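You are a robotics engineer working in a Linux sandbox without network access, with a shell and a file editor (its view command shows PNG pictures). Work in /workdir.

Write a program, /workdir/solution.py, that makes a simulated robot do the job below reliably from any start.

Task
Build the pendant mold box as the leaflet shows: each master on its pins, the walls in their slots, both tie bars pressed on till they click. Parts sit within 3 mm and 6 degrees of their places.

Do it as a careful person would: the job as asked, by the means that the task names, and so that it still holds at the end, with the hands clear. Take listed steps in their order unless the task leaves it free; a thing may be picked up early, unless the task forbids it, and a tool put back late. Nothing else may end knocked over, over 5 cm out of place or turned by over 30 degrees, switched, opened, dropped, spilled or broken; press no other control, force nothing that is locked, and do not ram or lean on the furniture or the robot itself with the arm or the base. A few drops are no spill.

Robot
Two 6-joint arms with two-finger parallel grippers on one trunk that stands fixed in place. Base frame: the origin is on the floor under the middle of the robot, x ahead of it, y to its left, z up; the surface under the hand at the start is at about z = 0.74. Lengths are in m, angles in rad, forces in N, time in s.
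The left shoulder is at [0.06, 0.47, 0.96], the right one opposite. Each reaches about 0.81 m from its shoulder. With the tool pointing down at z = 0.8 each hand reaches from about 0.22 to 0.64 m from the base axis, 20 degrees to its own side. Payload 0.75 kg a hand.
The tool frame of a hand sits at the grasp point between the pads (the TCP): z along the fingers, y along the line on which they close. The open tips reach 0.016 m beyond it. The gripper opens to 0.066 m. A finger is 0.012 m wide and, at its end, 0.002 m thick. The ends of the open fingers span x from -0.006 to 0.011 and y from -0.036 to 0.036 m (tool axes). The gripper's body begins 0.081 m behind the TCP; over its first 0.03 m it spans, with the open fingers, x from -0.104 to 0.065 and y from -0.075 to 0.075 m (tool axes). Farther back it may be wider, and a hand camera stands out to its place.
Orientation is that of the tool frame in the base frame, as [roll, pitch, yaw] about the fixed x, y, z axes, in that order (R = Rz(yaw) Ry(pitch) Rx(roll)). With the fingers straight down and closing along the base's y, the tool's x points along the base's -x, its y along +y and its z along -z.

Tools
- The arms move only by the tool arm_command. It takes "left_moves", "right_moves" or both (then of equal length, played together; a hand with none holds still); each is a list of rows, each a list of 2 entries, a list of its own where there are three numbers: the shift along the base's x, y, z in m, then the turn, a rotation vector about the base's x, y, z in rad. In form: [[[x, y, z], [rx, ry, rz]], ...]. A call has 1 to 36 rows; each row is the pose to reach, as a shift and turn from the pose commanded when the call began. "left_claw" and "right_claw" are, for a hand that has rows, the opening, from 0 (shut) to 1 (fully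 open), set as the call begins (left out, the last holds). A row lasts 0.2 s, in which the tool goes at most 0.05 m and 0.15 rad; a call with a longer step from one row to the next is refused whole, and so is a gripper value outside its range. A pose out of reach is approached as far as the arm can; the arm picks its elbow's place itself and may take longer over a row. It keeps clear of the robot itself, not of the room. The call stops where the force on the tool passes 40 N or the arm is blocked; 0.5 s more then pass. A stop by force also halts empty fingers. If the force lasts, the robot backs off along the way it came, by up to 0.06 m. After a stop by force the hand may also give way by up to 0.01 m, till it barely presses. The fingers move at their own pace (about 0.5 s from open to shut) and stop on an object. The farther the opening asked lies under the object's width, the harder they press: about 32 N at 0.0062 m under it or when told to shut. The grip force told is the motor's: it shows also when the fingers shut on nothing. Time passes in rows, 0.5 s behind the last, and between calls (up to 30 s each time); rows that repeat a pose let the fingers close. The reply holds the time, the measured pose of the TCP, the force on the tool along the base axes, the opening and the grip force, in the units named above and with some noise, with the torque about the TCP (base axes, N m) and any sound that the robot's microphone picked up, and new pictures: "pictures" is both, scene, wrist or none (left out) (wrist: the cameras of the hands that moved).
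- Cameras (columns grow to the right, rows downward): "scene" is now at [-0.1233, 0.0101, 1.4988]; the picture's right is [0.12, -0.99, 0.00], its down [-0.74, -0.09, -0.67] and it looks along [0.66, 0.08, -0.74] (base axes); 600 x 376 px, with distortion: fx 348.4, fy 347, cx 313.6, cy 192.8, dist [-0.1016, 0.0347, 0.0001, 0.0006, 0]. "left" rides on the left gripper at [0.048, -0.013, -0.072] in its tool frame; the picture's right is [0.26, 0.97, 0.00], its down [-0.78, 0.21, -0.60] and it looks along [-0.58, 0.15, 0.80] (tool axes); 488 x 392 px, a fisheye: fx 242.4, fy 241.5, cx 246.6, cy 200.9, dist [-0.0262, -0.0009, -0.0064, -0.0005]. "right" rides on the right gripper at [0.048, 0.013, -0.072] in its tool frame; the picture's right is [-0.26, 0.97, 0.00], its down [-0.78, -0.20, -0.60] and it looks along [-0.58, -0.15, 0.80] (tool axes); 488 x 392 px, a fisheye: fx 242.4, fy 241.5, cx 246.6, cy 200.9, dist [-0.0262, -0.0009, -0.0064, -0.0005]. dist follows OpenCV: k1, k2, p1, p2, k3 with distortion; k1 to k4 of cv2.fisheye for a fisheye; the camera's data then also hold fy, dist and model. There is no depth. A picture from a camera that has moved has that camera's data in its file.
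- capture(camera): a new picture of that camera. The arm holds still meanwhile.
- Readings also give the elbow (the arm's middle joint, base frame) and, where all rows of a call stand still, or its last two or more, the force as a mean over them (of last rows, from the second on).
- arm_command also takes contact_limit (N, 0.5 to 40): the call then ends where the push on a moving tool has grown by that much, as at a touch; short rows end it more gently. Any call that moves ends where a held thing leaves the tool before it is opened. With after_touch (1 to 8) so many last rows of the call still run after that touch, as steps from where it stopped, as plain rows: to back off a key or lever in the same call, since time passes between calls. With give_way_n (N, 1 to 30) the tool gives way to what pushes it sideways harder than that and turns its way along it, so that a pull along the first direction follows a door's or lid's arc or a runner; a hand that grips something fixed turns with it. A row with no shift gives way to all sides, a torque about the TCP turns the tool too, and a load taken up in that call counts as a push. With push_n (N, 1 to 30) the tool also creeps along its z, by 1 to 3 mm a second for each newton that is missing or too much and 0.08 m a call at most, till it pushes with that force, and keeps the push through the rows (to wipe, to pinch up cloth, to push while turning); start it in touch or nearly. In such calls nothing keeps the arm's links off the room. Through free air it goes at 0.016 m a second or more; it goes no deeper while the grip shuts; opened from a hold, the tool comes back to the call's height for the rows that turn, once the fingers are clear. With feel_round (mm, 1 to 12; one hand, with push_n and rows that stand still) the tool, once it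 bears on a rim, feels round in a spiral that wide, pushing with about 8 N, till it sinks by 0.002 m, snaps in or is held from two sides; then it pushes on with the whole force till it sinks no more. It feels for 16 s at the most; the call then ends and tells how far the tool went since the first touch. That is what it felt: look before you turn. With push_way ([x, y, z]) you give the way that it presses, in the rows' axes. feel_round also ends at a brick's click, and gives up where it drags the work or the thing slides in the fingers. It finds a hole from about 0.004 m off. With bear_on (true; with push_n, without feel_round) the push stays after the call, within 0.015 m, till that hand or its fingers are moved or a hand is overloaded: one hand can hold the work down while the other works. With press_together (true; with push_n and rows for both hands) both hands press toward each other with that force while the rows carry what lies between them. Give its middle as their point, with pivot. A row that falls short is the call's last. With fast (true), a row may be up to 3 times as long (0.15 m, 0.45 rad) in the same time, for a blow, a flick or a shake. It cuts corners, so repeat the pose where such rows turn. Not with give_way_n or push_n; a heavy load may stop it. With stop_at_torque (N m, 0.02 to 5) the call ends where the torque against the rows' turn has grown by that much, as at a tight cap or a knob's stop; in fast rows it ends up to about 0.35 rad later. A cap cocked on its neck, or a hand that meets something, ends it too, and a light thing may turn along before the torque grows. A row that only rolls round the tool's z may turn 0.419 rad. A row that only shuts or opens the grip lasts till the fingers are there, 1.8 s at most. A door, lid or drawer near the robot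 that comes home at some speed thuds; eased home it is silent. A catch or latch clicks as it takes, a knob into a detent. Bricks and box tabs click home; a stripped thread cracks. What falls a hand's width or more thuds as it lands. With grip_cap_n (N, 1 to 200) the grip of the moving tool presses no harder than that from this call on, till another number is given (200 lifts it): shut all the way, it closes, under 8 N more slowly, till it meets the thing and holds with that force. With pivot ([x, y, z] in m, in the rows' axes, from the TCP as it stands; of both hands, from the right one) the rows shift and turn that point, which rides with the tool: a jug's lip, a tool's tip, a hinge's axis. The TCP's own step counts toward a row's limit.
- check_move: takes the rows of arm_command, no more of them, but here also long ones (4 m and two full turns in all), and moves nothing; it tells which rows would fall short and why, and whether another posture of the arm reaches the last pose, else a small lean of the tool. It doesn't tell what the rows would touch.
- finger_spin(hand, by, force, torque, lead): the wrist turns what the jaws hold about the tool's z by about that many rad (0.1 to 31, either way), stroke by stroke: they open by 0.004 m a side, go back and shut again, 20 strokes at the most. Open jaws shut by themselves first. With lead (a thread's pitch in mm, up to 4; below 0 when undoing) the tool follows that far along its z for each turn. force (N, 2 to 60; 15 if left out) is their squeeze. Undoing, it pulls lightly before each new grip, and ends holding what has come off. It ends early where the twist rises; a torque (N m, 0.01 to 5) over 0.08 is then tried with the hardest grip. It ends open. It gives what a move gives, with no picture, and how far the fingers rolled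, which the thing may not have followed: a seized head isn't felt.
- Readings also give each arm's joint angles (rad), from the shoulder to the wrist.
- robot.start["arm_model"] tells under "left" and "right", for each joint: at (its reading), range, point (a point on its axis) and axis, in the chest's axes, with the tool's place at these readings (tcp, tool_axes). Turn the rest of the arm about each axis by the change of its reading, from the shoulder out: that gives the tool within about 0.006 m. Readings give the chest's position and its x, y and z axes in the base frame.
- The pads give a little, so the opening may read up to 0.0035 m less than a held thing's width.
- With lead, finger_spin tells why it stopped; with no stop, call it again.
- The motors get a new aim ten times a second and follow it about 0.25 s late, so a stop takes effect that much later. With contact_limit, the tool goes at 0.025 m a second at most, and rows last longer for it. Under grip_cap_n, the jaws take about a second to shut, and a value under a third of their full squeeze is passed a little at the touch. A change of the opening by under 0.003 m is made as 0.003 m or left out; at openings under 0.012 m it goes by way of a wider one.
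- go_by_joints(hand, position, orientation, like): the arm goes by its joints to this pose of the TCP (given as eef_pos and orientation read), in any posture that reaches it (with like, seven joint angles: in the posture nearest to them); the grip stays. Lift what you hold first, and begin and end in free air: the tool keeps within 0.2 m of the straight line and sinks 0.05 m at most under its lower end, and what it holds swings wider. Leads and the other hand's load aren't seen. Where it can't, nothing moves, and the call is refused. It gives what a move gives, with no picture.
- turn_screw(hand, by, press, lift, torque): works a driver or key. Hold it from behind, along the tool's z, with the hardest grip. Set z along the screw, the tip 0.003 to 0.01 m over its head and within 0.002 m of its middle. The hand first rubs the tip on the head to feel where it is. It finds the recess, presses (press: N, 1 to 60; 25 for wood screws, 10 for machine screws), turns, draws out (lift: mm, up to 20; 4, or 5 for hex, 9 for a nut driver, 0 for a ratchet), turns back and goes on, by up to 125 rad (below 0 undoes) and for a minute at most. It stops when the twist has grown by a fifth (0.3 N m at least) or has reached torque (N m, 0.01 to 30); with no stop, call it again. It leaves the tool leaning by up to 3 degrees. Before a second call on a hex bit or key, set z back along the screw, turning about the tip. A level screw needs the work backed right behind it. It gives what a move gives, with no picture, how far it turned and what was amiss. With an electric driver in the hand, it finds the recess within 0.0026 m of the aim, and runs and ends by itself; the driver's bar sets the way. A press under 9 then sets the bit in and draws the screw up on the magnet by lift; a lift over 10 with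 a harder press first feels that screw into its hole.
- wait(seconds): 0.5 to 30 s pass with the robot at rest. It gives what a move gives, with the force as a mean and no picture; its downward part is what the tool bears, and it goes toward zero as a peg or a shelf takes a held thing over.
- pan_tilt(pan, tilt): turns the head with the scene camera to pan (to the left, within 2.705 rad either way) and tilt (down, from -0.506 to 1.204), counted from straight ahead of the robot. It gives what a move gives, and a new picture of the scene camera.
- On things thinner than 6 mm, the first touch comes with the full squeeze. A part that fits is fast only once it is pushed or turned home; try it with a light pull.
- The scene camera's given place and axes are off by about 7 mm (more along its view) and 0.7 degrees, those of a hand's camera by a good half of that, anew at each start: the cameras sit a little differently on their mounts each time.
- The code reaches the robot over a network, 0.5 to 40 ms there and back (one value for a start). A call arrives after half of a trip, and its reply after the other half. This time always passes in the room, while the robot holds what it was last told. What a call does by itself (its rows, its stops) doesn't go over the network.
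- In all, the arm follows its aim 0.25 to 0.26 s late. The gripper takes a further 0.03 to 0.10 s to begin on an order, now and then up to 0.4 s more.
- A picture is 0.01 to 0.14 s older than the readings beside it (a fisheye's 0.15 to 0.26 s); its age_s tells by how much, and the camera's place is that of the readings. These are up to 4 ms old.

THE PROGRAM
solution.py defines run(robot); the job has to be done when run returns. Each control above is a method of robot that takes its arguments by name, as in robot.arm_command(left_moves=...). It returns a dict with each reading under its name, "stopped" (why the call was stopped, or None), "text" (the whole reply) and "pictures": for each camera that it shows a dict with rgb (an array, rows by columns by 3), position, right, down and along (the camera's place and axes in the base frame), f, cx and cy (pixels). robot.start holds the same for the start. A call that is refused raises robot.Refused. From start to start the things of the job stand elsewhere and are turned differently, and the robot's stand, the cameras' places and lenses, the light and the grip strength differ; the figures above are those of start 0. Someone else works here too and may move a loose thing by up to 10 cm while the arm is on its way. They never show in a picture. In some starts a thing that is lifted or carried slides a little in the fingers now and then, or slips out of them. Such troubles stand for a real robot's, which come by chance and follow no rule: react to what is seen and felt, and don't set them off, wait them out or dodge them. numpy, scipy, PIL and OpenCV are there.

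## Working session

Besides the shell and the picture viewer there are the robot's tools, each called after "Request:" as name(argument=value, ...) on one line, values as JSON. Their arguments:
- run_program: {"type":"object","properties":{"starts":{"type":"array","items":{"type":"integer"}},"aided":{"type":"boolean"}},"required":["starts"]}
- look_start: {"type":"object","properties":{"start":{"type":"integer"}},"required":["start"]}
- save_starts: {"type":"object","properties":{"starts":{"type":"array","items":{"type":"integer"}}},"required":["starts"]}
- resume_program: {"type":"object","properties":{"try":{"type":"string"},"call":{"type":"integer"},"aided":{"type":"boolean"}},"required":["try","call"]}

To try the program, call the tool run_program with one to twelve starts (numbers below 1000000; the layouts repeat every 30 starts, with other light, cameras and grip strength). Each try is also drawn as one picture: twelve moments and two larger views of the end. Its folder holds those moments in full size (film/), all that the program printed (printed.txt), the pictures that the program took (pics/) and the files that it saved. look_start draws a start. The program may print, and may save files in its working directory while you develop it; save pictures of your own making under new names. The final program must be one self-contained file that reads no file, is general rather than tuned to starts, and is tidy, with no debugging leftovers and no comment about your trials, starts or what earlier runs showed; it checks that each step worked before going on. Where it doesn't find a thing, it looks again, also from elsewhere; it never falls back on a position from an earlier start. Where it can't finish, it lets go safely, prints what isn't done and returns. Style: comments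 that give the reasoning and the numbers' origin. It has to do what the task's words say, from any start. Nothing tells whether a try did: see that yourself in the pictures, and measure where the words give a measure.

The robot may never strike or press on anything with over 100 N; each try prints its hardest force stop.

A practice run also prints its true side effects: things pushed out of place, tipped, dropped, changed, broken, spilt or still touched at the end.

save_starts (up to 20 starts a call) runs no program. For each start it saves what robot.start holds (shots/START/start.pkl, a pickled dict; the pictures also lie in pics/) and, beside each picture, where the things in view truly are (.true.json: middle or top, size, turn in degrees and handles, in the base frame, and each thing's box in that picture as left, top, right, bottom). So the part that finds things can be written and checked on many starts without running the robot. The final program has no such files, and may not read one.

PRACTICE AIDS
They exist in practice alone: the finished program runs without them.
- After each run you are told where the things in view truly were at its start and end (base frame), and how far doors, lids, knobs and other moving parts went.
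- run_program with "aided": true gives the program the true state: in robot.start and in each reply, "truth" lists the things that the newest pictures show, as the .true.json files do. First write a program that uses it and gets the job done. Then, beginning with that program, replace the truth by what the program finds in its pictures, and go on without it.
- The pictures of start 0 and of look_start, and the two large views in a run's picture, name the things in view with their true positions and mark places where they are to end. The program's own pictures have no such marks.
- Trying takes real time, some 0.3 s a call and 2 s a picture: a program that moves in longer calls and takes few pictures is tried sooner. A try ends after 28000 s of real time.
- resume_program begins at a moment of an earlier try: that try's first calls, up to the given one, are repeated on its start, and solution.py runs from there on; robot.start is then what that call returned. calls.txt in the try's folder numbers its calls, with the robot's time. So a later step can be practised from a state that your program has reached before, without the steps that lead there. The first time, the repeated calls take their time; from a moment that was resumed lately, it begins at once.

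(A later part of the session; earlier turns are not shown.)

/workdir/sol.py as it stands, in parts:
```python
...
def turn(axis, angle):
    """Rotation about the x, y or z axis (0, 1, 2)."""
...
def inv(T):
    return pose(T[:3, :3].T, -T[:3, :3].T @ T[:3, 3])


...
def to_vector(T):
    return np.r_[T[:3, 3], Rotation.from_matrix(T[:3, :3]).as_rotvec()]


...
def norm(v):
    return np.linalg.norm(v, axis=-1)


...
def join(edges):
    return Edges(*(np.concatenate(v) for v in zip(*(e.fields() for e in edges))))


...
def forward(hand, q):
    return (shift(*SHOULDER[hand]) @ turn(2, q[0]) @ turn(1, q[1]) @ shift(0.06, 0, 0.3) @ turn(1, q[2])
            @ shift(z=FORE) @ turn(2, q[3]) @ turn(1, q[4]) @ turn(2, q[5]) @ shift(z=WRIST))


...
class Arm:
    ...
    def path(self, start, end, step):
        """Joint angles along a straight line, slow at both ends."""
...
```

```bash
cd /workdir && python3 - <<'E'
import pickle,numpy as np
np.set_printoptions(linewidth=200,suppress=True,precision=1)
L=pickle.load(open('runs/010_start0/log.pkl','rb'))
f=lambda v:' '.join(f'{x*1000:5.1f}' for x in v)
for size,hold,split,start,end,way,q1,q2,q3 in L[:48]:
    print(f'{size*1000:3.0f} h{hold} s{split} want',f(np.clip(end-start,-.099,.099)),'|miss',f(q1-end),'|relax',f(q2-q1) if split else '','|wait',f'{np.abs(q3-q2).max()*1000:.1f}')
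E
```

```text
 80 h1 s0 want -17.3  99.0 -99.0  -4.0  23.9  99.0 |miss  -3.3  -0.3  22.6   8.2 -12.6  -5.8 |relax  |wait 1.5
 20 h1 s0 want   0.9 -49.7  28.6 -11.5  24.9  -8.8 |miss  -1.4  -1.7  16.5   4.7 -14.5  -7.8 |relax  |wait 1.1
  4 h1 s0 want   1.4  -4.3  21.0  -7.4 -23.9  -2.5 |miss  -1.4  -5.3  22.6   5.7 -14.8  -4.1 |relax  |wait 2.1
  1 h1 s0 want  -1.0  -0.2  -1.5  -1.5   3.3   2.1 |miss  -3.2  -0.6  13.4   3.2 -13.2   0.1 |relax  |wait 2.9
 80 h3 s0 want  77.9 -77.5   7.7  -6.3  61.0 -99.0 |miss  -1.4  -2.0  15.3   3.1  -9.0  -5.2 |relax  |wait 2.3
 20 h3 s0 want -35.0   4.5  17.2  -5.3 -30.6 -35.7 |miss  -3.0   5.2  17.7   4.6  -7.4  -2.2 |relax  |wait 4.0
  4 h3 s0 want   5.5 -15.8  22.6  -4.3 -11.1   5.7 |miss   1.6  -4.2  16.9   4.8 -14.8  -0.8 |relax  |wait 2.7
  1 h3 s0 want   2.4   2.3  -1.9  -2.3   3.0   4.7 |miss  -0.8   2.1   2.7   2.9  -6.3  -3.3 |relax  |wait 1.0
 80 h6 s0 want  29.9 -99.0  99.0  -3.7 -92.4 -99.0 |miss  -3.0  -3.2  10.6   3.9  -6.8  -6.6 |relax  |wait 0.0
 20 h6 s0 want  36.4  11.2 -30.3  13.0  20.4  38.0 |miss   1.7   3.3  10.5   3.1   2.7   1.0 |relax  |wait 1.7
  4 h6 s0 want  -1.2 -18.8  26.9  -4.6 -18.3  -4.9 |miss  -2.7  -4.4   8.5   1.1  -7.3  -5.1 |relax  |wait 2.2
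  1 h6 s0 want  -1.6  -0.1  -2.9   0.9   3.7  -2.5 |miss  -0.8  -0.9   6.3  -0.9  -6.2   0.0 |relax  |wait 0.5
 80 h1 s1 want -52.8 -63.6  65.7 -16.5  -7.3  99.0 |miss  -5.9  -5.0   6.6   6.8 -13.0  -7.2 |relax   0.9   0.3   3.5  -0.9   7.6   2.3 |wait 5.1
 20 h1 s1 want  12.3 -38.4   0.8  19.0  45.0  -8.0 |miss  -3.1 -11.8  14.9   9.5  -8.1 -11.4 |relax  -0.3   0.1  -0.9   0.6  -2.9   2.4 |wait 0.3
  4 h1 s1 want   6.5  -4.3   5.8 -10.6  11.1   5.5 |miss  -5.9  -9.9  15.2   7.1 -10.1  -3.7 |relax   0.4  -0.6   2.7  -1.0  -7.1   0.6 |wait 1.2
  1 h1 s1 want  -1.5   2.8  -1.6   0.0   0.6   1.1 |miss  -6.8  -3.9   5.7   9.0 -11.0  -5.0 |relax   0.9   0.9   7.3  -4.1   0.5   2.3 |wait 2.0
 80 h3 s1 want  99.0  99.0 -99.0 -37.6  83.8 -99.0 |miss   1.9   3.1  12.3  -2.9   1.7  -0.2 |relax  -0.3  -0.3  -0.4   4.3   5.6  -3.7 |wait 1.8
 20 h3 s1 want -34.0  -3.0 -14.5 -10.7  13.2 -36.6 |miss  -3.6  -0.6  13.4   4.7   0.4  -7.0 |relax  -0.3   0.1   0.4  -1.8  -8.8  -1.8 |wait 1.4
  4 h3 s1 want  -5.4  -6.5   8.0  -6.2  -7.1 -11.9 |miss  -4.3  -6.3  20.8   0.2 -13.9  -0.5 |relax   0.1  -0.2   0.4  -0.3   2.0   0.2 |wait 0.6
  1 h3 s1 want  -1.2   0.5   0.6   1.6  -5.5  -0.9 |miss  -4.3  -1.6   9.1   3.8 -10.5   0.7 |relax  -0.4   0.0   1.8  -4.0   1.7  -1.0 |wait 1.7
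 80 h6 s1 want -99.0  99.0 -99.0  14.3  99.0  99.0 |miss  -3.6  12.8  -5.2   5.9  11.7   0.5 |relax  -0.0   1.2  -2.7  -0.6  -8.5  -0.1 |wait 2.0
 20 h6 s1 want   2.3  99.0 -99.0  -7.5  99.0  13.6 |miss   0.2  20.5 -15.8   6.9  14.9  -3.2 |relax  -0.3  -1.1  -9.9   0.4  -2.0   2.8 |wait 0.8
  4 h6 s1 want   2.9  -4.9   8.8  11.7  -4.7  -1.2 |miss   1.9   7.8  -7.8   3.4   2.3   0.7 |relax   0.0  -2.7  -4.4   2.0   8.2  -0.4 |wait 5.4
  1 h6 s1 want  -1.7 -16.2  32.9   2.0 -18.6  -1.2 |miss  -3.5   5.8   6.6   7.9  -8.1   0.9 |relax  -0.7  -3.4  18.8  -0.2 -10.4  -1.1 |wait 4.0
 80 h1 s0 want  87.8 -99.0  99.0 -34.8 -99.0 -99.0 |miss  -1.8   1.1   3.8  -2.1  -1.1  -3.6 |relax  |wait 0.8
 20 h1 s0 want  30.2  21.1  21.4 -11.6 -49.0  38.8 |miss  -2.2   0.6  11.4  -0.1   0.5  -6.3 |relax  |wait 1.6
  4 h1 s0 want   1.7  -7.1   4.5  14.1  -5.6  -4.4 |miss  -1.1  -3.8   9.5   2.4  -7.3  -4.2 |relax  |wait 1.5
  1 h1 s0 want  -0.0  -3.5   6.6   1.2  -4.4  -1.5 |miss   1.1  -1.0   9.5  -0.6  -3.7   4.3 |relax  |wait 1.5
 80 h3 s0 want -69.6 -51.1  99.0  -7.9 -82.8  99.0 |miss  -6.2  -5.3   7.5   5.7  -8.7  -8.7 |relax  |wait 1.1
 20 h3 s0 want -42.8  10.1 -30.7   2.2  15.0 -46.1 |miss  -6.4   1.9  10.9   7.4  -1.6  -7.5 |relax  |wait 0.5
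  4 h3 s0 want  -0.1  14.1 -23.9  15.9  20.2   0.3 |miss  -1.9  -2.1  18.5  10.5  -2.2  -6.7 |relax  |wait 5.5
  1 h3 s0 want   1.5   1.2  -4.5  -0.6   4.6   1.6 |miss  -2.4  -1.0  10.3   6.0  -7.5  -2.9 |relax  |wait 1.7
 80 h6 s0 want  99.0  99.0 -99.0 -42.2  99.0  99.0 |miss  -1.6  -2.3  20.4   9.1 -12.7  -7.5 |relax  |wait 3.9
 20 h6 s0 want -30.0  13.5 -58.7  -2.1  41.0 -23.8 |miss  -7.5   0.7  16.7   8.8  -3.9 -13.4 |relax  |wait 1.2
  4 h6 s0 want   7.5 -21.8  34.7  -9.0 -26.4  -0.3 |miss  -3.7  -3.4  16.3   7.3 -16.2  -5.8 |relax  |wait 1.2
  1 h6 s0 want   2.9   3.3  -4.8  -4.4   2.1   3.2 |miss  -0.4  -0.5   7.8   4.5  -5.1  -0.8 |relax  |wait 1.5
 80 h1 s1 want -96.1 -97.6  99.0 -14.7 -66.1 -99.0 |miss  -5.9  -1.4   2.1   2.4  -4.4  -1.9 |relax   0.2   0.2   2.3   1.8  -0.2  -0.6 |wait 2.2
 20 h1 s1 want -17.0 -61.2  70.7   4.9  -7.0 -32.1 |miss  -5.5  -9.9  12.4   6.4 -10.1  -6.4 |relax   0.2  -0.6   1.7  -2.6   0.5   1.3 |wait 1.2
  4 h1 s1 want  11.5 -17.0  26.1 -19.0 -18.6  24.3 |miss  -3.6  -7.3   7.9   5.3  -2.5 -10.6 |relax  -0.3  -0.9   4.0   2.6  -3.7   0.6 |wait 5.2
  1 h1 s1 want   0.3  -3.6   5.8   1.6  -3.7   5.7 |miss  -0.5  -8.7   9.5   2.5  -3.6   3.2 |relax  -0.8  -1.5   1.7   1.5  -2.0  -3.5 |wait 2.0
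 80 h3 s1 want  66.4  99.0 -99.0  -3.2  99.0 -99.0 |miss   4.0   4.2  15.0  -1.3  -2.8   2.5 |relax   0.1  -0.1  -1.5   0.6  -0.3  -0.0 |wait 1.2
 20 h3 s1 want  13.9 -67.4  79.5   3.1 -16.2   2.9 |miss  -0.1   2.3   2.2   8.1  -4.5  -1.6 |relax   0.2   0.0   0.0   0.1   3.1   0.2 |wait 0.4
  4 h3 s1 want  -2.5  -8.8   6.9  -9.7 -11.4  -8.9 |miss  -1.0  -2.1  10.3   0.7  -7.9   1.2 |relax  -0.5   0.3  -0.5   1.4   2.7  -0.9 |wait 0.4
  1 h3 s1 want  -1.6   2.5  -1.4   1.5   2.1  -2.8 |miss  -2.3   2.1   0.2   5.0   4.9  -1.2 |relax   0.0  -0.8   1.4   0.6  -2.5  -0.2 |wait 0.5
 80 h6 s1 want -36.5  99.0 -99.0 -10.2  99.0  99.0 |miss  -4.5  15.3  -1.1   3.8   6.6  -2.0 |relax  -0.4   4.7  11.4  -0.0 -16.1  -0.4 |wait 2.4
 20 h6 s1 want  16.8 -99.0  99.0  12.6 -99.0  15.6 |miss  -1.8   4.8  13.1   3.9 -14.9  -1.8 |relax  -0.2  -1.4  -8.7   1.3  14.9   0.0 |wait 2.1
  4 h6 s1 want   3.2  16.1 -37.1  -7.9  17.6   5.0 |miss  -1.6  10.5   4.2   5.2   0.8  -3.2 |relax   0.5   2.5  -8.0   1.0   5.2   0.6 |wait 1.9
  1 h6 s1 want   0.7  -7.9  15.9   0.3 -10.2  -0.2 |miss  -0.4   8.1   2.6   0.8  -4.6   0.1 |relax   0.1  -1.8  27.1   2.2 -17.6  -0.5 |wait 3.2
```

```bash
cd /workdir && cat > dev/t7.py <<'E'
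import sys,pickle;sys.path.insert(0,'.')
from sol import *
np.set_printoptions(linewidth=200,suppress=True,precision=2)
L=pickle.load(open(sys.argv[1],'rb'));h='left'
def err(q,q0):
    A,B=forward(h,q),forward(h,q0);return np.r_[A[:3,3]-B[:3,3],to_vector(A@inv(B))[3:]*.2]*1000
A=[];b=[];keep=[]
for size,hold,split,start,end,way,q1,q2,q3 in L:
    J=np.array([err(end+1e-3*v,end) for v in np.eye(6)]).T
    A.append(np.c_[np.diag([1,1,1,.2,.2,.2]),J,-J*way]);b.append(err(q2,end));keep.append((way!=0).all())
A=np.array(A);b=np.array(b);keep=np.array(keep)
M=A[keep].reshape(-1,18);x=np.linalg.solve(M.T@M+np.eye(18)*.01,M.T@b[keep].ravel());print(x.reshape(3,6))
r=b-A@x
for l,e,k in zip(L,r,keep):
    a=l[4][0];R=turn(2,-a)[:3,:3];e[:3]=R@e[:3];e[3:]=R@e[3:]
    if len(sys.argv)>2: print(l[:3],int(k),'q3 %.2f'%l[4][2],e,'relax',norm(err(l[7],l[6])[:3]).round(2),'wait',err(l[8],l[7]))
for name,sel in [('size%g'%s,[l[0]==s for l in L]) for s in sorted({l[0] for l in L})]+[('hold%d'%s,[l[1]==s for l in L]) for s in sorted({l[1] for l in L})]+[('split%d'%s,[l[2]==s for l in L]) for s in sorted({l[2] for l in L})]:
    sel=np.array(sel)&keep;print(name,sel.sum(),np.sqrt((r[sel]**2).mean(0)))
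print('wait',np.array([err(l[8],l[7]) for l in L]).std(0))
E
python3 dev/t7.py runs/010_start0/log.pkl v | awk 'NR<=27 || NR>63'
```

```text
[[ -2.    -1.56  10.5  -10.7  -10.93  -1.13]
 [  2.45  22.81   8.81   5.38 -11.87  -0.7 ]
 [ -1.47  -2.95   0.49  -0.78  -0.8   -1.26]]
(0.08, 1, 0) 1 q3 1.10 [-0.81  0.96 -0.42  0.66  0.2   0.45] relax 0.0 wait [ 0.2  -0.1   0.2  -0.08 -0.39 -0.  ]
(0.02, 1, 0) 1 q3 1.15 [ 0.35 -0.21 -1.64 -0.02 -0.3   0.33] relax 0.0 wait [-0.1  0.1 -0.1 -0.  -0.   0. ]
(0.004, 1, 0) 1 q3 1.19 [-1.24 -0.01 -1.53  0.17  0.44 -0.49] relax 0.0 wait [ 0.   -0.1   0.1  -0.07 -0.39 -0.  ]
(0.001, 1, 0) 0 q3 1.22 [ 1.56  0.1   0.38 -0.32 -1.23 -0.44] relax 0.0 wait [ 0.2   0.4  -0.1   0.59 -0.11  0.4 ]
(0.08, 3, 0) 1 q3 1.24 [-0.43 -0.46 -1.18 -0.11  0.29 -0.12] relax 0.0 wait [-0.1   0.4   0.1   0.34  0.21 -0.4 ]
(0.02, 3, 0) 1 q3 1.27 [-2.07  0.5  -2.81  0.06  1.87 -0.53] relax 0.0 wait [ 0.5  -0.2   0.2  -0.69 -0.41  0.  ]
(0.004, 3, 0) 1 q3 1.31 [-0.01  1.42 -0.96  0.12 -0.47  0.01] relax 0.0 wait [-0.1  -0.    0.    0.34  0.21  0.  ]
(0.001, 3, 0) 1 q3 1.32 [ 3.13 -0.17  3.1  -0.24 -2.04  0.15] relax 0.0 wait [-0.1  0.1 -0.1  0.   0.  -0. ]
(0.08, 6, 0) 1 q3 1.53 [ 0.34 -0.83 -0.49  0.04  0.07 -0.18] relax 0.0 wait [0. 0. 0. 0. 0. 0.]
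(0.02, 6, 0) 1 q3 1.51 [-0.91  0.88 -0.37 -0.27  1.54 -0.03] relax 0.0 wait [ 0.2  -0.2   0.2  -0.21 -0.34 -0.  ]
(0.004, 6, 0) 1 q3 1.54 [ 1.34  0.18  0.52 -0.36 -0.72  0.43] relax 0.0 wait [-0.1   0.1  -0.1   0.21  0.34  0.  ]
(0.001, 6, 0) 0 q3 1.55 [ 2.38  0.53  1.11 -0.88 -1.31  0.01] relax 0.0 wait [ 0.   0.1 -0.1 -0.  -0.  -0. ]
(0.08, 1, 1) 1 q3 1.62 [ 0.07  0.12 -0.21  0.34 -0.06  0.01] relax 2.91 wait [ 0.6  -0.4   0.2  -0.42 -0.99 -0.  ]
(0.02, 1, 1) 1 q3 1.63 [ 0.29  0.06  1.53  0.83 -2.12 -0.15] relax 0.87 wait [-0.   0.  -0.1  0.   0.   0. ]
(0.004, 1, 1) 1 q3 1.65 [ 0.18 -1.22 -0.23  0.4  -2.32 -1.1 ] relax 0.75 wait [ 0.4  0.1  0.1  0.   0.  -0. ]
(0.001, 1, 1) 0 q3 1.67 [ 0.5  -0.51  0.71  0.01 -1.7  -0.71] relax 3.48 wait [-0.1  0.1  0.   0.   0.   0.4]
(0.08, 3, 1) 1 q3 1.29 [-1.7   0.65  0.47 -0.13  2.61  0.36] relax 1.21 wait [ 0.2  -0.2   0.3  -0.4   0.03  0.01]
(0.02, 3, 1) 1 q3 1.29 [ 0.55 -0.32 -1.49  0.08  0.4   0.72] relax 1.73 wait [-0.1  0.2 -0.1  0.   0.  -0. ]
(0.004, 3, 1) 1 q3 1.31 [-1.07 -0.98 -0.91 -0.55  0.49 -0.81] relax 0.5 wait [ 0.1  0.   0.1 -0.  -0.   0. ]
(0.001, 3, 1) 0 q3 1.33 [ 1.46 -1.55  1.05 -0.85 -0.64 -0.55] relax 1.41 wait [-0.1   0.2  -0.1   0.02  0.4   0.  ]
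(0.08, 6, 1) 1 q3 0.75 [ 1.39 -0.25  1.29 -0.3   0.1  -0.67] relax 2.2 wait [ 0.   0.2 -0.1  0.   0.   0. ]
(0.02, 6, 1) 1 q3 0.46 [ 1.05  0.76  3.45  0.42 -0.4  -0.29] relax 4.02 wait [ 0.   0.   0.1 -0.  -0.   0. ]
(0.004, 6, 1) 0 q3 0.44 [-0.64  1.21  4.11 -0.27  0.62 -0.3 ] relax 3.05 wait [ 0.1  -0.2  -0.1   0.28 -0.28 -0.01]
(0.001, 6, 1) 0 q3 0.46 [-0.71 -0.15 -5.48  0.19  1.82 -0.95] relax 3.72 wait [-0.1   0.1  -0.3   0.42  0.14 -0.01]
size0.001 3 [2.36 0.51 3.28 0.19 1.45 0.36]
size0.004 11 [0.81 0.75 0.73 0.37 0.98 0.52]
size0.02 15 [1.04 0.68 1.41 0.53 1.21 0.56]
size0.08 14 [1.28 0.82 2.09 0.56 1.15 0.54]
hold1 15 [0.92 0.74 0.89 0.52 1.16 0.62]
hold3 15 [1.56 0.79 1.62 0.36 1.19 0.54]
hold6 13 [1.04 0.67 2.46 0.58 1.12 0.39]
split0 25 [1.37 0.7  1.22 0.52 1.02 0.52]
split1 18 [0.95 0.79 2.26 0.45 1.32 0.55]
wait [0.23 0.22 0.16 0.3  0.27 0.14]
```

```bash
cd /workdir && ls -la . src dev && cat build.sh
```

```text
.:
total 112
drwxr-xr-x  9 agent agent  4096 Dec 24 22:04 .
drwxr-xr-x 22 root  root   4096 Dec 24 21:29 ..
-rwxr-xr-x  1 agent agent    81 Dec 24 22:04 build.sh
drwxr-xr-x  2 agent agent  4096 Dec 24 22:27 dev
-rw-r--r--  1 agent agent   556 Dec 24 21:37 lay.py
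drwxr-xr-x  2 agent agent  4096 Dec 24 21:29 pics
drwxr-xr-x 14 agent agent  4096 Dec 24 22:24 runs
drwxr-xr-x 32 agent agent  4096 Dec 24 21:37 shots
-rw-r--r--  1 agent agent 29519 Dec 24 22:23 sol.py
-rw-r--r--  1 agent agent 30969 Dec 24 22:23 solution.py
drwxr-xr-x  2 agent agent  4096 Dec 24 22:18 src
drwxr-xr-x  3 agent agent  4096 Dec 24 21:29 start0
drwxr-xr-x  2 agent agent  4096 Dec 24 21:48 v

dev:
total 120
drwxr-xr-x 2 agent agent  4096 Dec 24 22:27 .
drwxr-xr-x 9 agent agent  4096 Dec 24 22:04 ..
-rw-r--r-- 1 agent agent  1242 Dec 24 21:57 a3.py
-rw-r--r-- 1 agent agent   592 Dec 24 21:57 a4.py
-rw-r--r-- 1 agent agent   862 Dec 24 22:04 a5.py
-rw-r--r-- 1 agent agent 13748 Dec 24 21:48 acq.pkl
-rw-r--r-- 1 agent agent  5160 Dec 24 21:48 acq.py
-rw-r--r-- 1 agent agent  1145 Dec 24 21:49 acq2.py
-rw-r--r-- 1 agent agent  1383 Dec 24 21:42 base_explore.py
-rw-r--r-- 1 agent agent  1592 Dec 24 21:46 cam.py
-rw-r--r-- 1 agent agent  1475 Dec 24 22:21 collect.py
-rw-r--r-- 1 agent agent  3193 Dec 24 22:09 fing.pkl
-rw-r--r-- 1 agent agent  2142 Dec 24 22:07 fing0.py
-rw-r--r-- 1 agent agent  4268 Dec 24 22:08 fing1.py
-rw-r--r-- 1 agent agent  1516 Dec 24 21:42 kin.py
-rw-r--r-- 1 agent agent   232 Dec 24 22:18 lays.py
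-rw-r--r-- 1 agent agent   824 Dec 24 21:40 mont.py
-rw-r--r-- 1 agent agent  1450 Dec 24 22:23 motion.py
-rw-r--r-- 1 agent agent   438 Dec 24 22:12 t1.py
-rw-r--r-- 1 agent agent  3499 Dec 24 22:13 t2.py
-rw-r--r-- 1 agent agent  2120 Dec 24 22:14 t3.py
-rw-r--r-- 1 agent agent  1391 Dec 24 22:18 t4.py
-rw-r--r-- 1 agent agent  1233 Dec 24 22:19 t5.py
-rw-r--r-- 1 agent agent   721 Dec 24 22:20 t6.py
-rw-r--r-- 1 agent agent  1260 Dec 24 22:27 t7.py

src:
total 44
drwxr-xr-x 2 agent agent 4096 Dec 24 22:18 .
drwxr-xr-x 9 agent agent 4096 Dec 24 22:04 ..
-rw-r--r-- 1 agent agent 2390 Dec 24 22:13 0_head.py
-rw-r--r-- 1 agent agent 5238 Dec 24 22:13 1_models.py
-rw-r--r-- 1 agent agent 6337 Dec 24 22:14 1b_parts.py
-rw-r--r-- 1 agent agent 8180 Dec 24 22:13 2_vision.py
-rw-r--r-- 1 agent agent 7374 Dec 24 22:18 3_arm.py
#!/bin/sh
cd /workdir; cat src/[0-9]*.py > sol.py; cat sol.py "$@" > solution.py
```

```bash
cd /workdir && cat src/0_head.py src/1_models.py src/1b_parts.py
```

```text
"""Builds the pendant mold box: four masters, two long walls, two short walls, two tie bars.

The arms' readings are off by millimetres and degrees while the fits leave half a
millimetre, so every part is set by sight: a hand camera sees the held part and the
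base in one picture, edge models give both poses, and the arm closes the difference.
Lengths are in metres, angles in radians; a pose is a 4 x 4 matrix.
"""
import itertools

import cv2
import numpy as np
from scipy.ndimage import gaussian_filter1d
from scipy.spatial import ConvexHull
from scipy.spatial.transform import Rotation

MM = 1e-3
DEG = np.pi / 180
TABLE = 0.74
HANDS = ("left", "right")


class Trouble(Exception):
    """A step did not work out; the caller looks again and retries."""


# ---------------------------------------------------------------- poses

def pose(rot=None, pos=(0, 0, 0)):
    T = np.eye(4)
    if rot is not None:
        T[:3, :3] = rot
    T[:3, 3] = pos
    return T


def shift(x=0.0, y=0.0, z=0.0):
    return pose(pos=(x, y, z))


def turn(axis, angle):
    """Rotation about the x, y or z axis (0, 1, 2)."""
    T = np.eye(4)
    i, j = (axis + 1) % 3, (axis + 2) % 3
    T[i, i] = T[j, j] = np.cos(angle)
    T[j, i] = np.sin(angle)
    T[i, j] = -T[j, i]
    return T


def flat(x, y, z, yaw):
    return shift(x, y, z) @ turn(2, yaw)


def inv(T):
    return pose(T[:3, :3].T, -T[:3, :3].T @ T[:3, 3])


def apply(T, points):
    return np.asarray(points) @ T[:3, :3].T + T[:3, 3]


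def from_vector(v):
    return pose(Rotation.from_rotvec(v[3:]).as_matrix(), v[:3])


def to_vector(T):
    return np.r_[T[:3, 3], Rotation.from_matrix(T[:3, :3]).as_rotvec()]


def yaw_of(T):
    return np.arctan2(T[1, 0], T[0, 0])


def wrap(angle):
    return (angle + np.pi) % (2 * np.pi) - np.pi


def norm(v):
    return np.linalg.norm(v, axis=-1)


def unit(v):
    return v / (norm(v)[..., None] + 1e-12)


def spread(mm, deg):
    """Information matrix of a pose known to so many mm and degrees along each axis."""
    sigma = np.r_[np.broadcast_to(mm, 3) * MM, np.broadcast_to(deg, 3) * DEG]
    return np.diag(sigma ** -2.0)


def grid(*axes):
    return np.stack(np.meshgrid(*axes, indexing="ij"), -1).reshape(-1, len(axes))


def span(half, step):
    n = int(round(half / step))
    return np.arange(-n, n + 1) * step


DOWN = turn(1, np.pi)  # fingers straight down, closing along y


# ---------------------------------------------------------------- shapes

UP = np.array([0.0, 0.0, 1.0])
ANY, DARK, LINE = 0, 1, 2  # kinds of edge: any change of colour, darker inside, a bright drawn line


class Edges:
    """Points on a model's edges, each with its direction, outward direction, kind and weight.

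    A point shows only from the side that its face looks to.
    """

    def __init__(self, point, along, out, face=UP, kind=ANY, weight=1.0):
        self.point = np.asarray(point, float)
        self.along, self.out, self.face = (np.broadcast_to(v, self.point.shape) for v in (along, out, face))
        self.kind, self.weight = (np.broadcast_to(v, len(self.point)) for v in (kind, weight))

    def fields(self):
        return self.point, self.along, self.out, self.face, self.kind, self.weight

    def __len__(self):
        return len(self.point)

    def __getitem__(self, which):
        return Edges(*(v[which] for v in self.fields()))

    def moved(self, T):
        turned = (v @ T[:3, :3].T for v in (self.along, self.out, self.face))
        return Edges(apply(T, self.point), *turned, self.kind, self.weight)


def join(edges):
    return Edges(*(np.concatenate(v) for v in zip(*(e.fields() for e in edges))))


def segment(a, b, out, face=UP, kind=ANY, weight=1.0, step=1.5 * MM, skip=1.0 * MM):
    """A straight edge, without its very ends."""
    a, b = np.asarray(a, float), np.asarray(b, float)
    length = norm(b - a)
    t = np.linspace(skip, length - skip, max(2, int(length / step)))
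    return Edges(a + t[:, None] * unit(b - a), unit(b - a), out, face, kind, weight)


def contour(outline, z, kind=ANY, weight=1.0, step=1.2 * MM, foot=False):
    """A closed level curve (counter-clockwise), without its corners; a foot shows only from outside."""
    ring = np.vstack([outline, outline[:1]])
    arc = np.r_[0, np.cumsum(norm(np.diff(ring, axis=0)))]
    t = np.linspace(0, arc[-1], max(12, int(arc[-1] / step)), endpoint=False)

    def at(s):
        return np.stack([np.interp(s % arc[-1], arc, ring[:, k]) for k in (0, 1)] + [np.full(len(s), z)], 1)

    ahead, behind = unit(at(t + 0.7 * MM) - at(t)), unit(at(t) - at(t - 0.7 * MM))
    along = unit(ahead + behind)
    out = np.cross(along, UP)
    return Edges(at(t), along, out, out if foot else UP, kind, weight)[(ahead * behind).sum(1) > 0.85]


def circle(x, y, radius, n=48):
    t = np.linspace(0, 2 * np.pi, n, endpoint=False)
    return np.c_[x + radius * np.cos(t), y + radius * np.sin(t)]


def rectangle(half_x, half_y):
    return np.array([[-1, -1], [1, -1], [1, 1], [-1, 1]]) * [half_x, half_y]


def grown(outline, by, pixel=0.05 * MM):
    """The outline moved outward by so much."""
    half = int((np.abs(outline).max() + 3 * MM) / pixel)
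    image = np.ones((2 * half, 2 * half), np.uint8)
    cv2.fillPoly(image, [np.round((outline / pixel + half) * 16).astype(np.int32)], 0, shift=4)
    near = cv2.distanceTransform(image, cv2.DIST_L2, cv2.DIST_MASK_PRECISE) <= by / pixel
    ring = cv2.findContours(near.astype(np.uint8), cv2.RETR_EXTERNAL, cv2.CHAIN_APPROX_NONE)[0][0][::-1, 0]
    return (gaussian_filter1d(ring.astype(float), 4, axis=0, mode="wrap")[::4] - half) * pixel


class Solid:
    """The convex hull of some points."""

    def __init__(self, points):
        self.points = np.asarray(points, float)
        self.planes = np.unique(ConvexHull(self.points).equations.round(6), axis=0)

    def distance(self, X):
        """Signed distance of points from the surface (too small off the corners)."""
        return (X @ self.planes[:, :3].T + self.planes[:, 3]).max(-1)

    def hides(self, eye, X, margin):
        """Which of the points lie behind the solid, grown by margin."""
        outside = self.planes[:, :3] @ eye + self.planes[:, 3] - margin
        closing = (eye - X) @ self.planes[:, :3].T
        t = outside / np.where(np.abs(closing) < 1e-9, 1e-9, closing)
        enter, leave = np.where(closing >= 0, t, 0).max(1), np.where(closing < 0, t, 1).min(1)
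        return enter < np.minimum(leave, 1)


def prism(outline, bottom, top):
    outline = cv2.approxPolyDP(cv2.convexHull(np.float32(outline)), 0.3 * MM, True)[:, 0]
    return Solid(np.vstack([np.c_[outline, np.full(len(outline), z)] for z in (bottom, top)]))


def heart_outline():
    """The usual heart curve, 38 mm wide, tip toward -y."""
    t = np.linspace(2 * np.pi, 0, 120, endpoint=False)
    y = 13 * np.cos(t) - 5 * np.cos(2 * t) - 2 * np.cos(3 * t) - np.cos(4 * t)
    return np.c_[16 * np.sin(t) ** 3, y - (y.max() + y.min()) / 2] * 38 / 32 * MM


def flower_outline(hub=10.0, petal=7.9):
    """Six round petals, two of them on the x axis."""
    t = np.linspace(0, 2 * np.pi, 120, endpoint=False)
    a = (t + np.pi / 6) % (np.pi / 3) - np.pi / 6
    r = hub * np.cos(a) + np.sqrt(petal ** 2 - (hub * np.sin(a)) ** 2)
    return np.c_[r * np.cos(t), r * np.sin(t)] * MM


def teardrop_outline(radius=14.5, length=40.0):
    """A circle and its tangents to the tip, which points toward +y."""
    a = np.arccos(radius / (length - radius))
    t = np.linspace(np.pi / 2 + a, 2.5 * np.pi - a, 60)
    return np.vstack([np.c_[radius * np.cos(t), radius * np.sin(t) + radius - length / 2], [0, length / 2]]) * MM


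# ---------------------------------------------------------------- the things of the job
# Outer sizes are the parts' own; the finer measures come from close pictures. Each model has its
# origin under its middle; the base has it on top of its plate.

PLATE = 16 * MM
POST_TOP, PEG_TOP, PIN_TOP = 44.3 * MM, 56 * MM, 7 * MM
CORNERS = ((1, 1), (-1, 1), (-1, -1), (1, -1))


class Model:
    """What a kind of thing looks like: edges to fit, convex solids, hue (degrees) and like-looking turns."""

    def __init__(self, name, outline, height, edges, hue, turns=1, rest=TABLE, solids=None):
        self.name, self.outline, self.height, self.edges, self.hue = name, outline, height, edges, hue
        self.turns = np.arange(turns) * 2 * np.pi / turns
        self.rest = rest
        self.solids = solids or [prism(outline, 0, height)]
        self.radius = norm(outline).max()


def pierced(name, outline, height, holes, bore, hue, turns):
    """A flat part with two holes, which are its clearest marks."""
    edges = [contour(outline, height), contour(outline, 0, weight=0.3, foot=True)]
    edges += [contour(circle(x * MM, y * MM, bore / 2), height, DARK, 1.5, 0.8 * MM) for x, y in holes]
    model = Model(name, outline, height, join(edges), hue, turns)
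    model.holes = np.array(holes) * MM
    return model


def uprights(half_x, half_y, bottom, top, weight):
    """The four upright edges of a box; each shows if one of its faces does."""
    return join([segment((sx * half_x, sy * half_y, bottom), (sx * half_x, sy * half_y, top), unit(np.array(
        [sx, sy, 0.0])), face, weight=weight, step=3 * MM) for sx, sy in CORNERS for face in ((sx, 0, 0), (0, sy, 0))])


def wall(name, length):
    outline, height = rectangle(length / 2, 2.5 * MM), 45 * MM
    edges = [contour(outline, height), contour(outline, 0, weight=0.5, foot=True),
             uprights(length / 2, 2.5 * MM, 0, height, 0.5)]
    return Model(name, outline, height, join(edges), 203, 2, rest=TABLE + 8 * MM)


HEART = pierced("heart master", heart_outline(), 11 * MM, [(-8, 7.1), (8, 7.1)], 4 * MM, 350, 1)
FLOWER = pierced("flower master", flower_outline(), 11 * MM, [(-11, 0), (11, 0)], 4 * MM, 50, 2)
TEARDROP = pierced("teardrop master", teardrop_outline(), 11 * MM, [(0, 8.1), (0, -11)], 4 * MM, 278, 1)
DISC = pierced("disc master", circle(0, 0, 17 * MM), 11 * MM, [(0, -7), (0, 7)], 4 * MM, 143, 2)
BAR = pierced("tie bar", rectangle(68 * MM, 11 * MM), 14 * MM, [(-58, 0), (58, 0)], 8 * MM, 30, 2)
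LONG_WALL, SHORT_WALL = wall("long wall", 142 * MM), wall("short wall", 102 * MM)
MASTERS, WALLS = (FLOWER, HEART, DISC, TEARDROP), (LONG_WALL, SHORT_WALL)

# The places on the base, in the leaflet's order.
PLACES = [(model, flat(x * MM, y * MM, z * MM, yaw * DEG)) for model, x, y, z, yaw in (
    (FLOWER, 33, 24, 0, 0), (HEART, -33, 23, 0, 0), (DISC, 33, -24, 0, 0), (TEARDROP, -33, -23, 0, 0),
    (LONG_WALL, 0, 55, 0, 0), (LONG_WALL, 0, -55, 0, 0), (SHORT_WALL, 75, 0, 0, 90), (SHORT_WALL, -75, 0, 0, 90),
    (BAR, 78, 0, 45, 90), (BAR, -78, 0, 45, 90))]
POSTS = [shift(sx * 75 * MM, sy * 55 * MM) for sx, sy in CORNERS]


def base_model():
    """A dark plate with the masters' outlines drawn on it, and four slotted posts with a peg each."""
    edges = [contour(grown(model.outline, 1.3 * MM), 0, LINE).moved(place) for model, place in PLACES[:4]]
    edges.append(contour(rectangle(94.3 * MM, 74.3 * MM), 0, step=2.5 * MM))
    a, b = 9.45 * MM, 3.2 * MM  # a post's top and its slots, as the bevels make them look
    top = np.array([(a, a), (-a, a), (-a, b), (-b, b), (-b, -b), (-a, -b), (-a, -a), (-b, -a), (-b, -b), (b, -b),
                    (b, -a), (a, -a)])
    solids = [prism(rectangle(95 * MM, 75 * MM), -PLATE, 0)]
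    for post, (sx, sy) in zip(POSTS, CORNERS):
        edges.append(contour((top * (sx, sy))[::sx * sy], POST_TOP, weight=0.5).moved(post))
        edges.append(uprights(10 * MM, 10 * MM, 3 * MM, POST_TOP, 0.25).moved(post))
        solids.append(prism(rectangle(10 * MM, 10 * MM) + post[:2, 3], 0, POST_TOP))
        solids.append(prism(circle(sx * 78 * MM, sy * 58 * MM, 4 * MM, 8), POST_TOP, PEG_TOP))
    return Model("base", rectangle(95 * MM, 75 * MM), PEG_TOP, join(edges), None, rest=TABLE + PLATE, solids=solids)


BASE = base_model()


# ---------------------------------------------------------------- the hand

TIP = 16 * MM  # the fingertips lie so far beyond the TCP
PAD_X = 2 * MM  # the middle of the tips along the tool's x


def nominal_mount(hand):
    """The hand camera in the tool frame, as the data sheet has it."""
    s = 1 if hand == "left" else -1
    along, right = unit(np.array([-0.5763, s * 0.153, 0.8028])), np.array([s * 0.2568, 0.9664, 0])
    down = unit(np.cross(along, right))
    return pose(np.c_[np.cross(down, along), down, along], [0.048, -s * 0.013, -0.0723])


def finger_edges(gap):
    """Outline edges of the open fingers (mm, y outward from the tip), measured by stereo over their travel."""
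    t = np.linspace(50, -50, 14) * DEG
    arc = np.c_[15.7 + 10.1 * np.cos(t), np.full(14, 26.5), -49.5 + 10.1 * np.sin(t)] * MM
    one = join([Edges(arc, np.c_[-np.sin(t), 0 * t, np.cos(t)], (0, 1, 0), kind=DARK)] + [
        segment(np.array(a) * MM, np.array(b) * MM, out, kind=DARK, step=2 * MM, skip=2 * MM) for a, b, out in (
            ((7, 0, 16.1), (-2.8, 0, 16.1), (0, -1, 0)), ((-4.5, 0.45, 11.3), (-24.7, 6.05, -44.6), (0, -1, 0)),
            ((7.5, 3.3, 13.5), (15.7, 20.8, -27.2), (1, 0, 0)))]).moved(shift(y=gap / 2))
    return join([one, one.moved(MIRROR)])


def finger_solids():
    """Convex pieces of the finger on the +y side, when shut: blade, bump and carrier."""
    blade = [(7, 0, 16), (-3, 0, 16), (7, 2.3, 16), (-3, 2.3, 16), (18, 5, -38), (18, 25.4, -38),
             (-29, 7, -57), (-20, 26.5, -57), (18, 7, -57), (18, 26.5, -57)]
    bump = [(x, y, z) for x, z in circle(15.7, -49.5, 10.1, 12) for y in (5.5, 26.5)]
    carrier = [(x, y, z) for x in (-34, 18) for y in (6, 30) for z in (-57, -72)]
    return [Solid(np.array(points) * MM) for points in (blade, bump, carrier)]


FINGER = finger_solids()
MIRROR = np.diag([1.0, -1, 1, 1])


def fingers(T, gap):
    """Both fingers of a tool at T, as (solid, pose) pairs."""
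    return [(solid, T @ side @ shift(y=gap / 2)) for side in (np.eye(4), MIRROR) for solid in FINGER]
```

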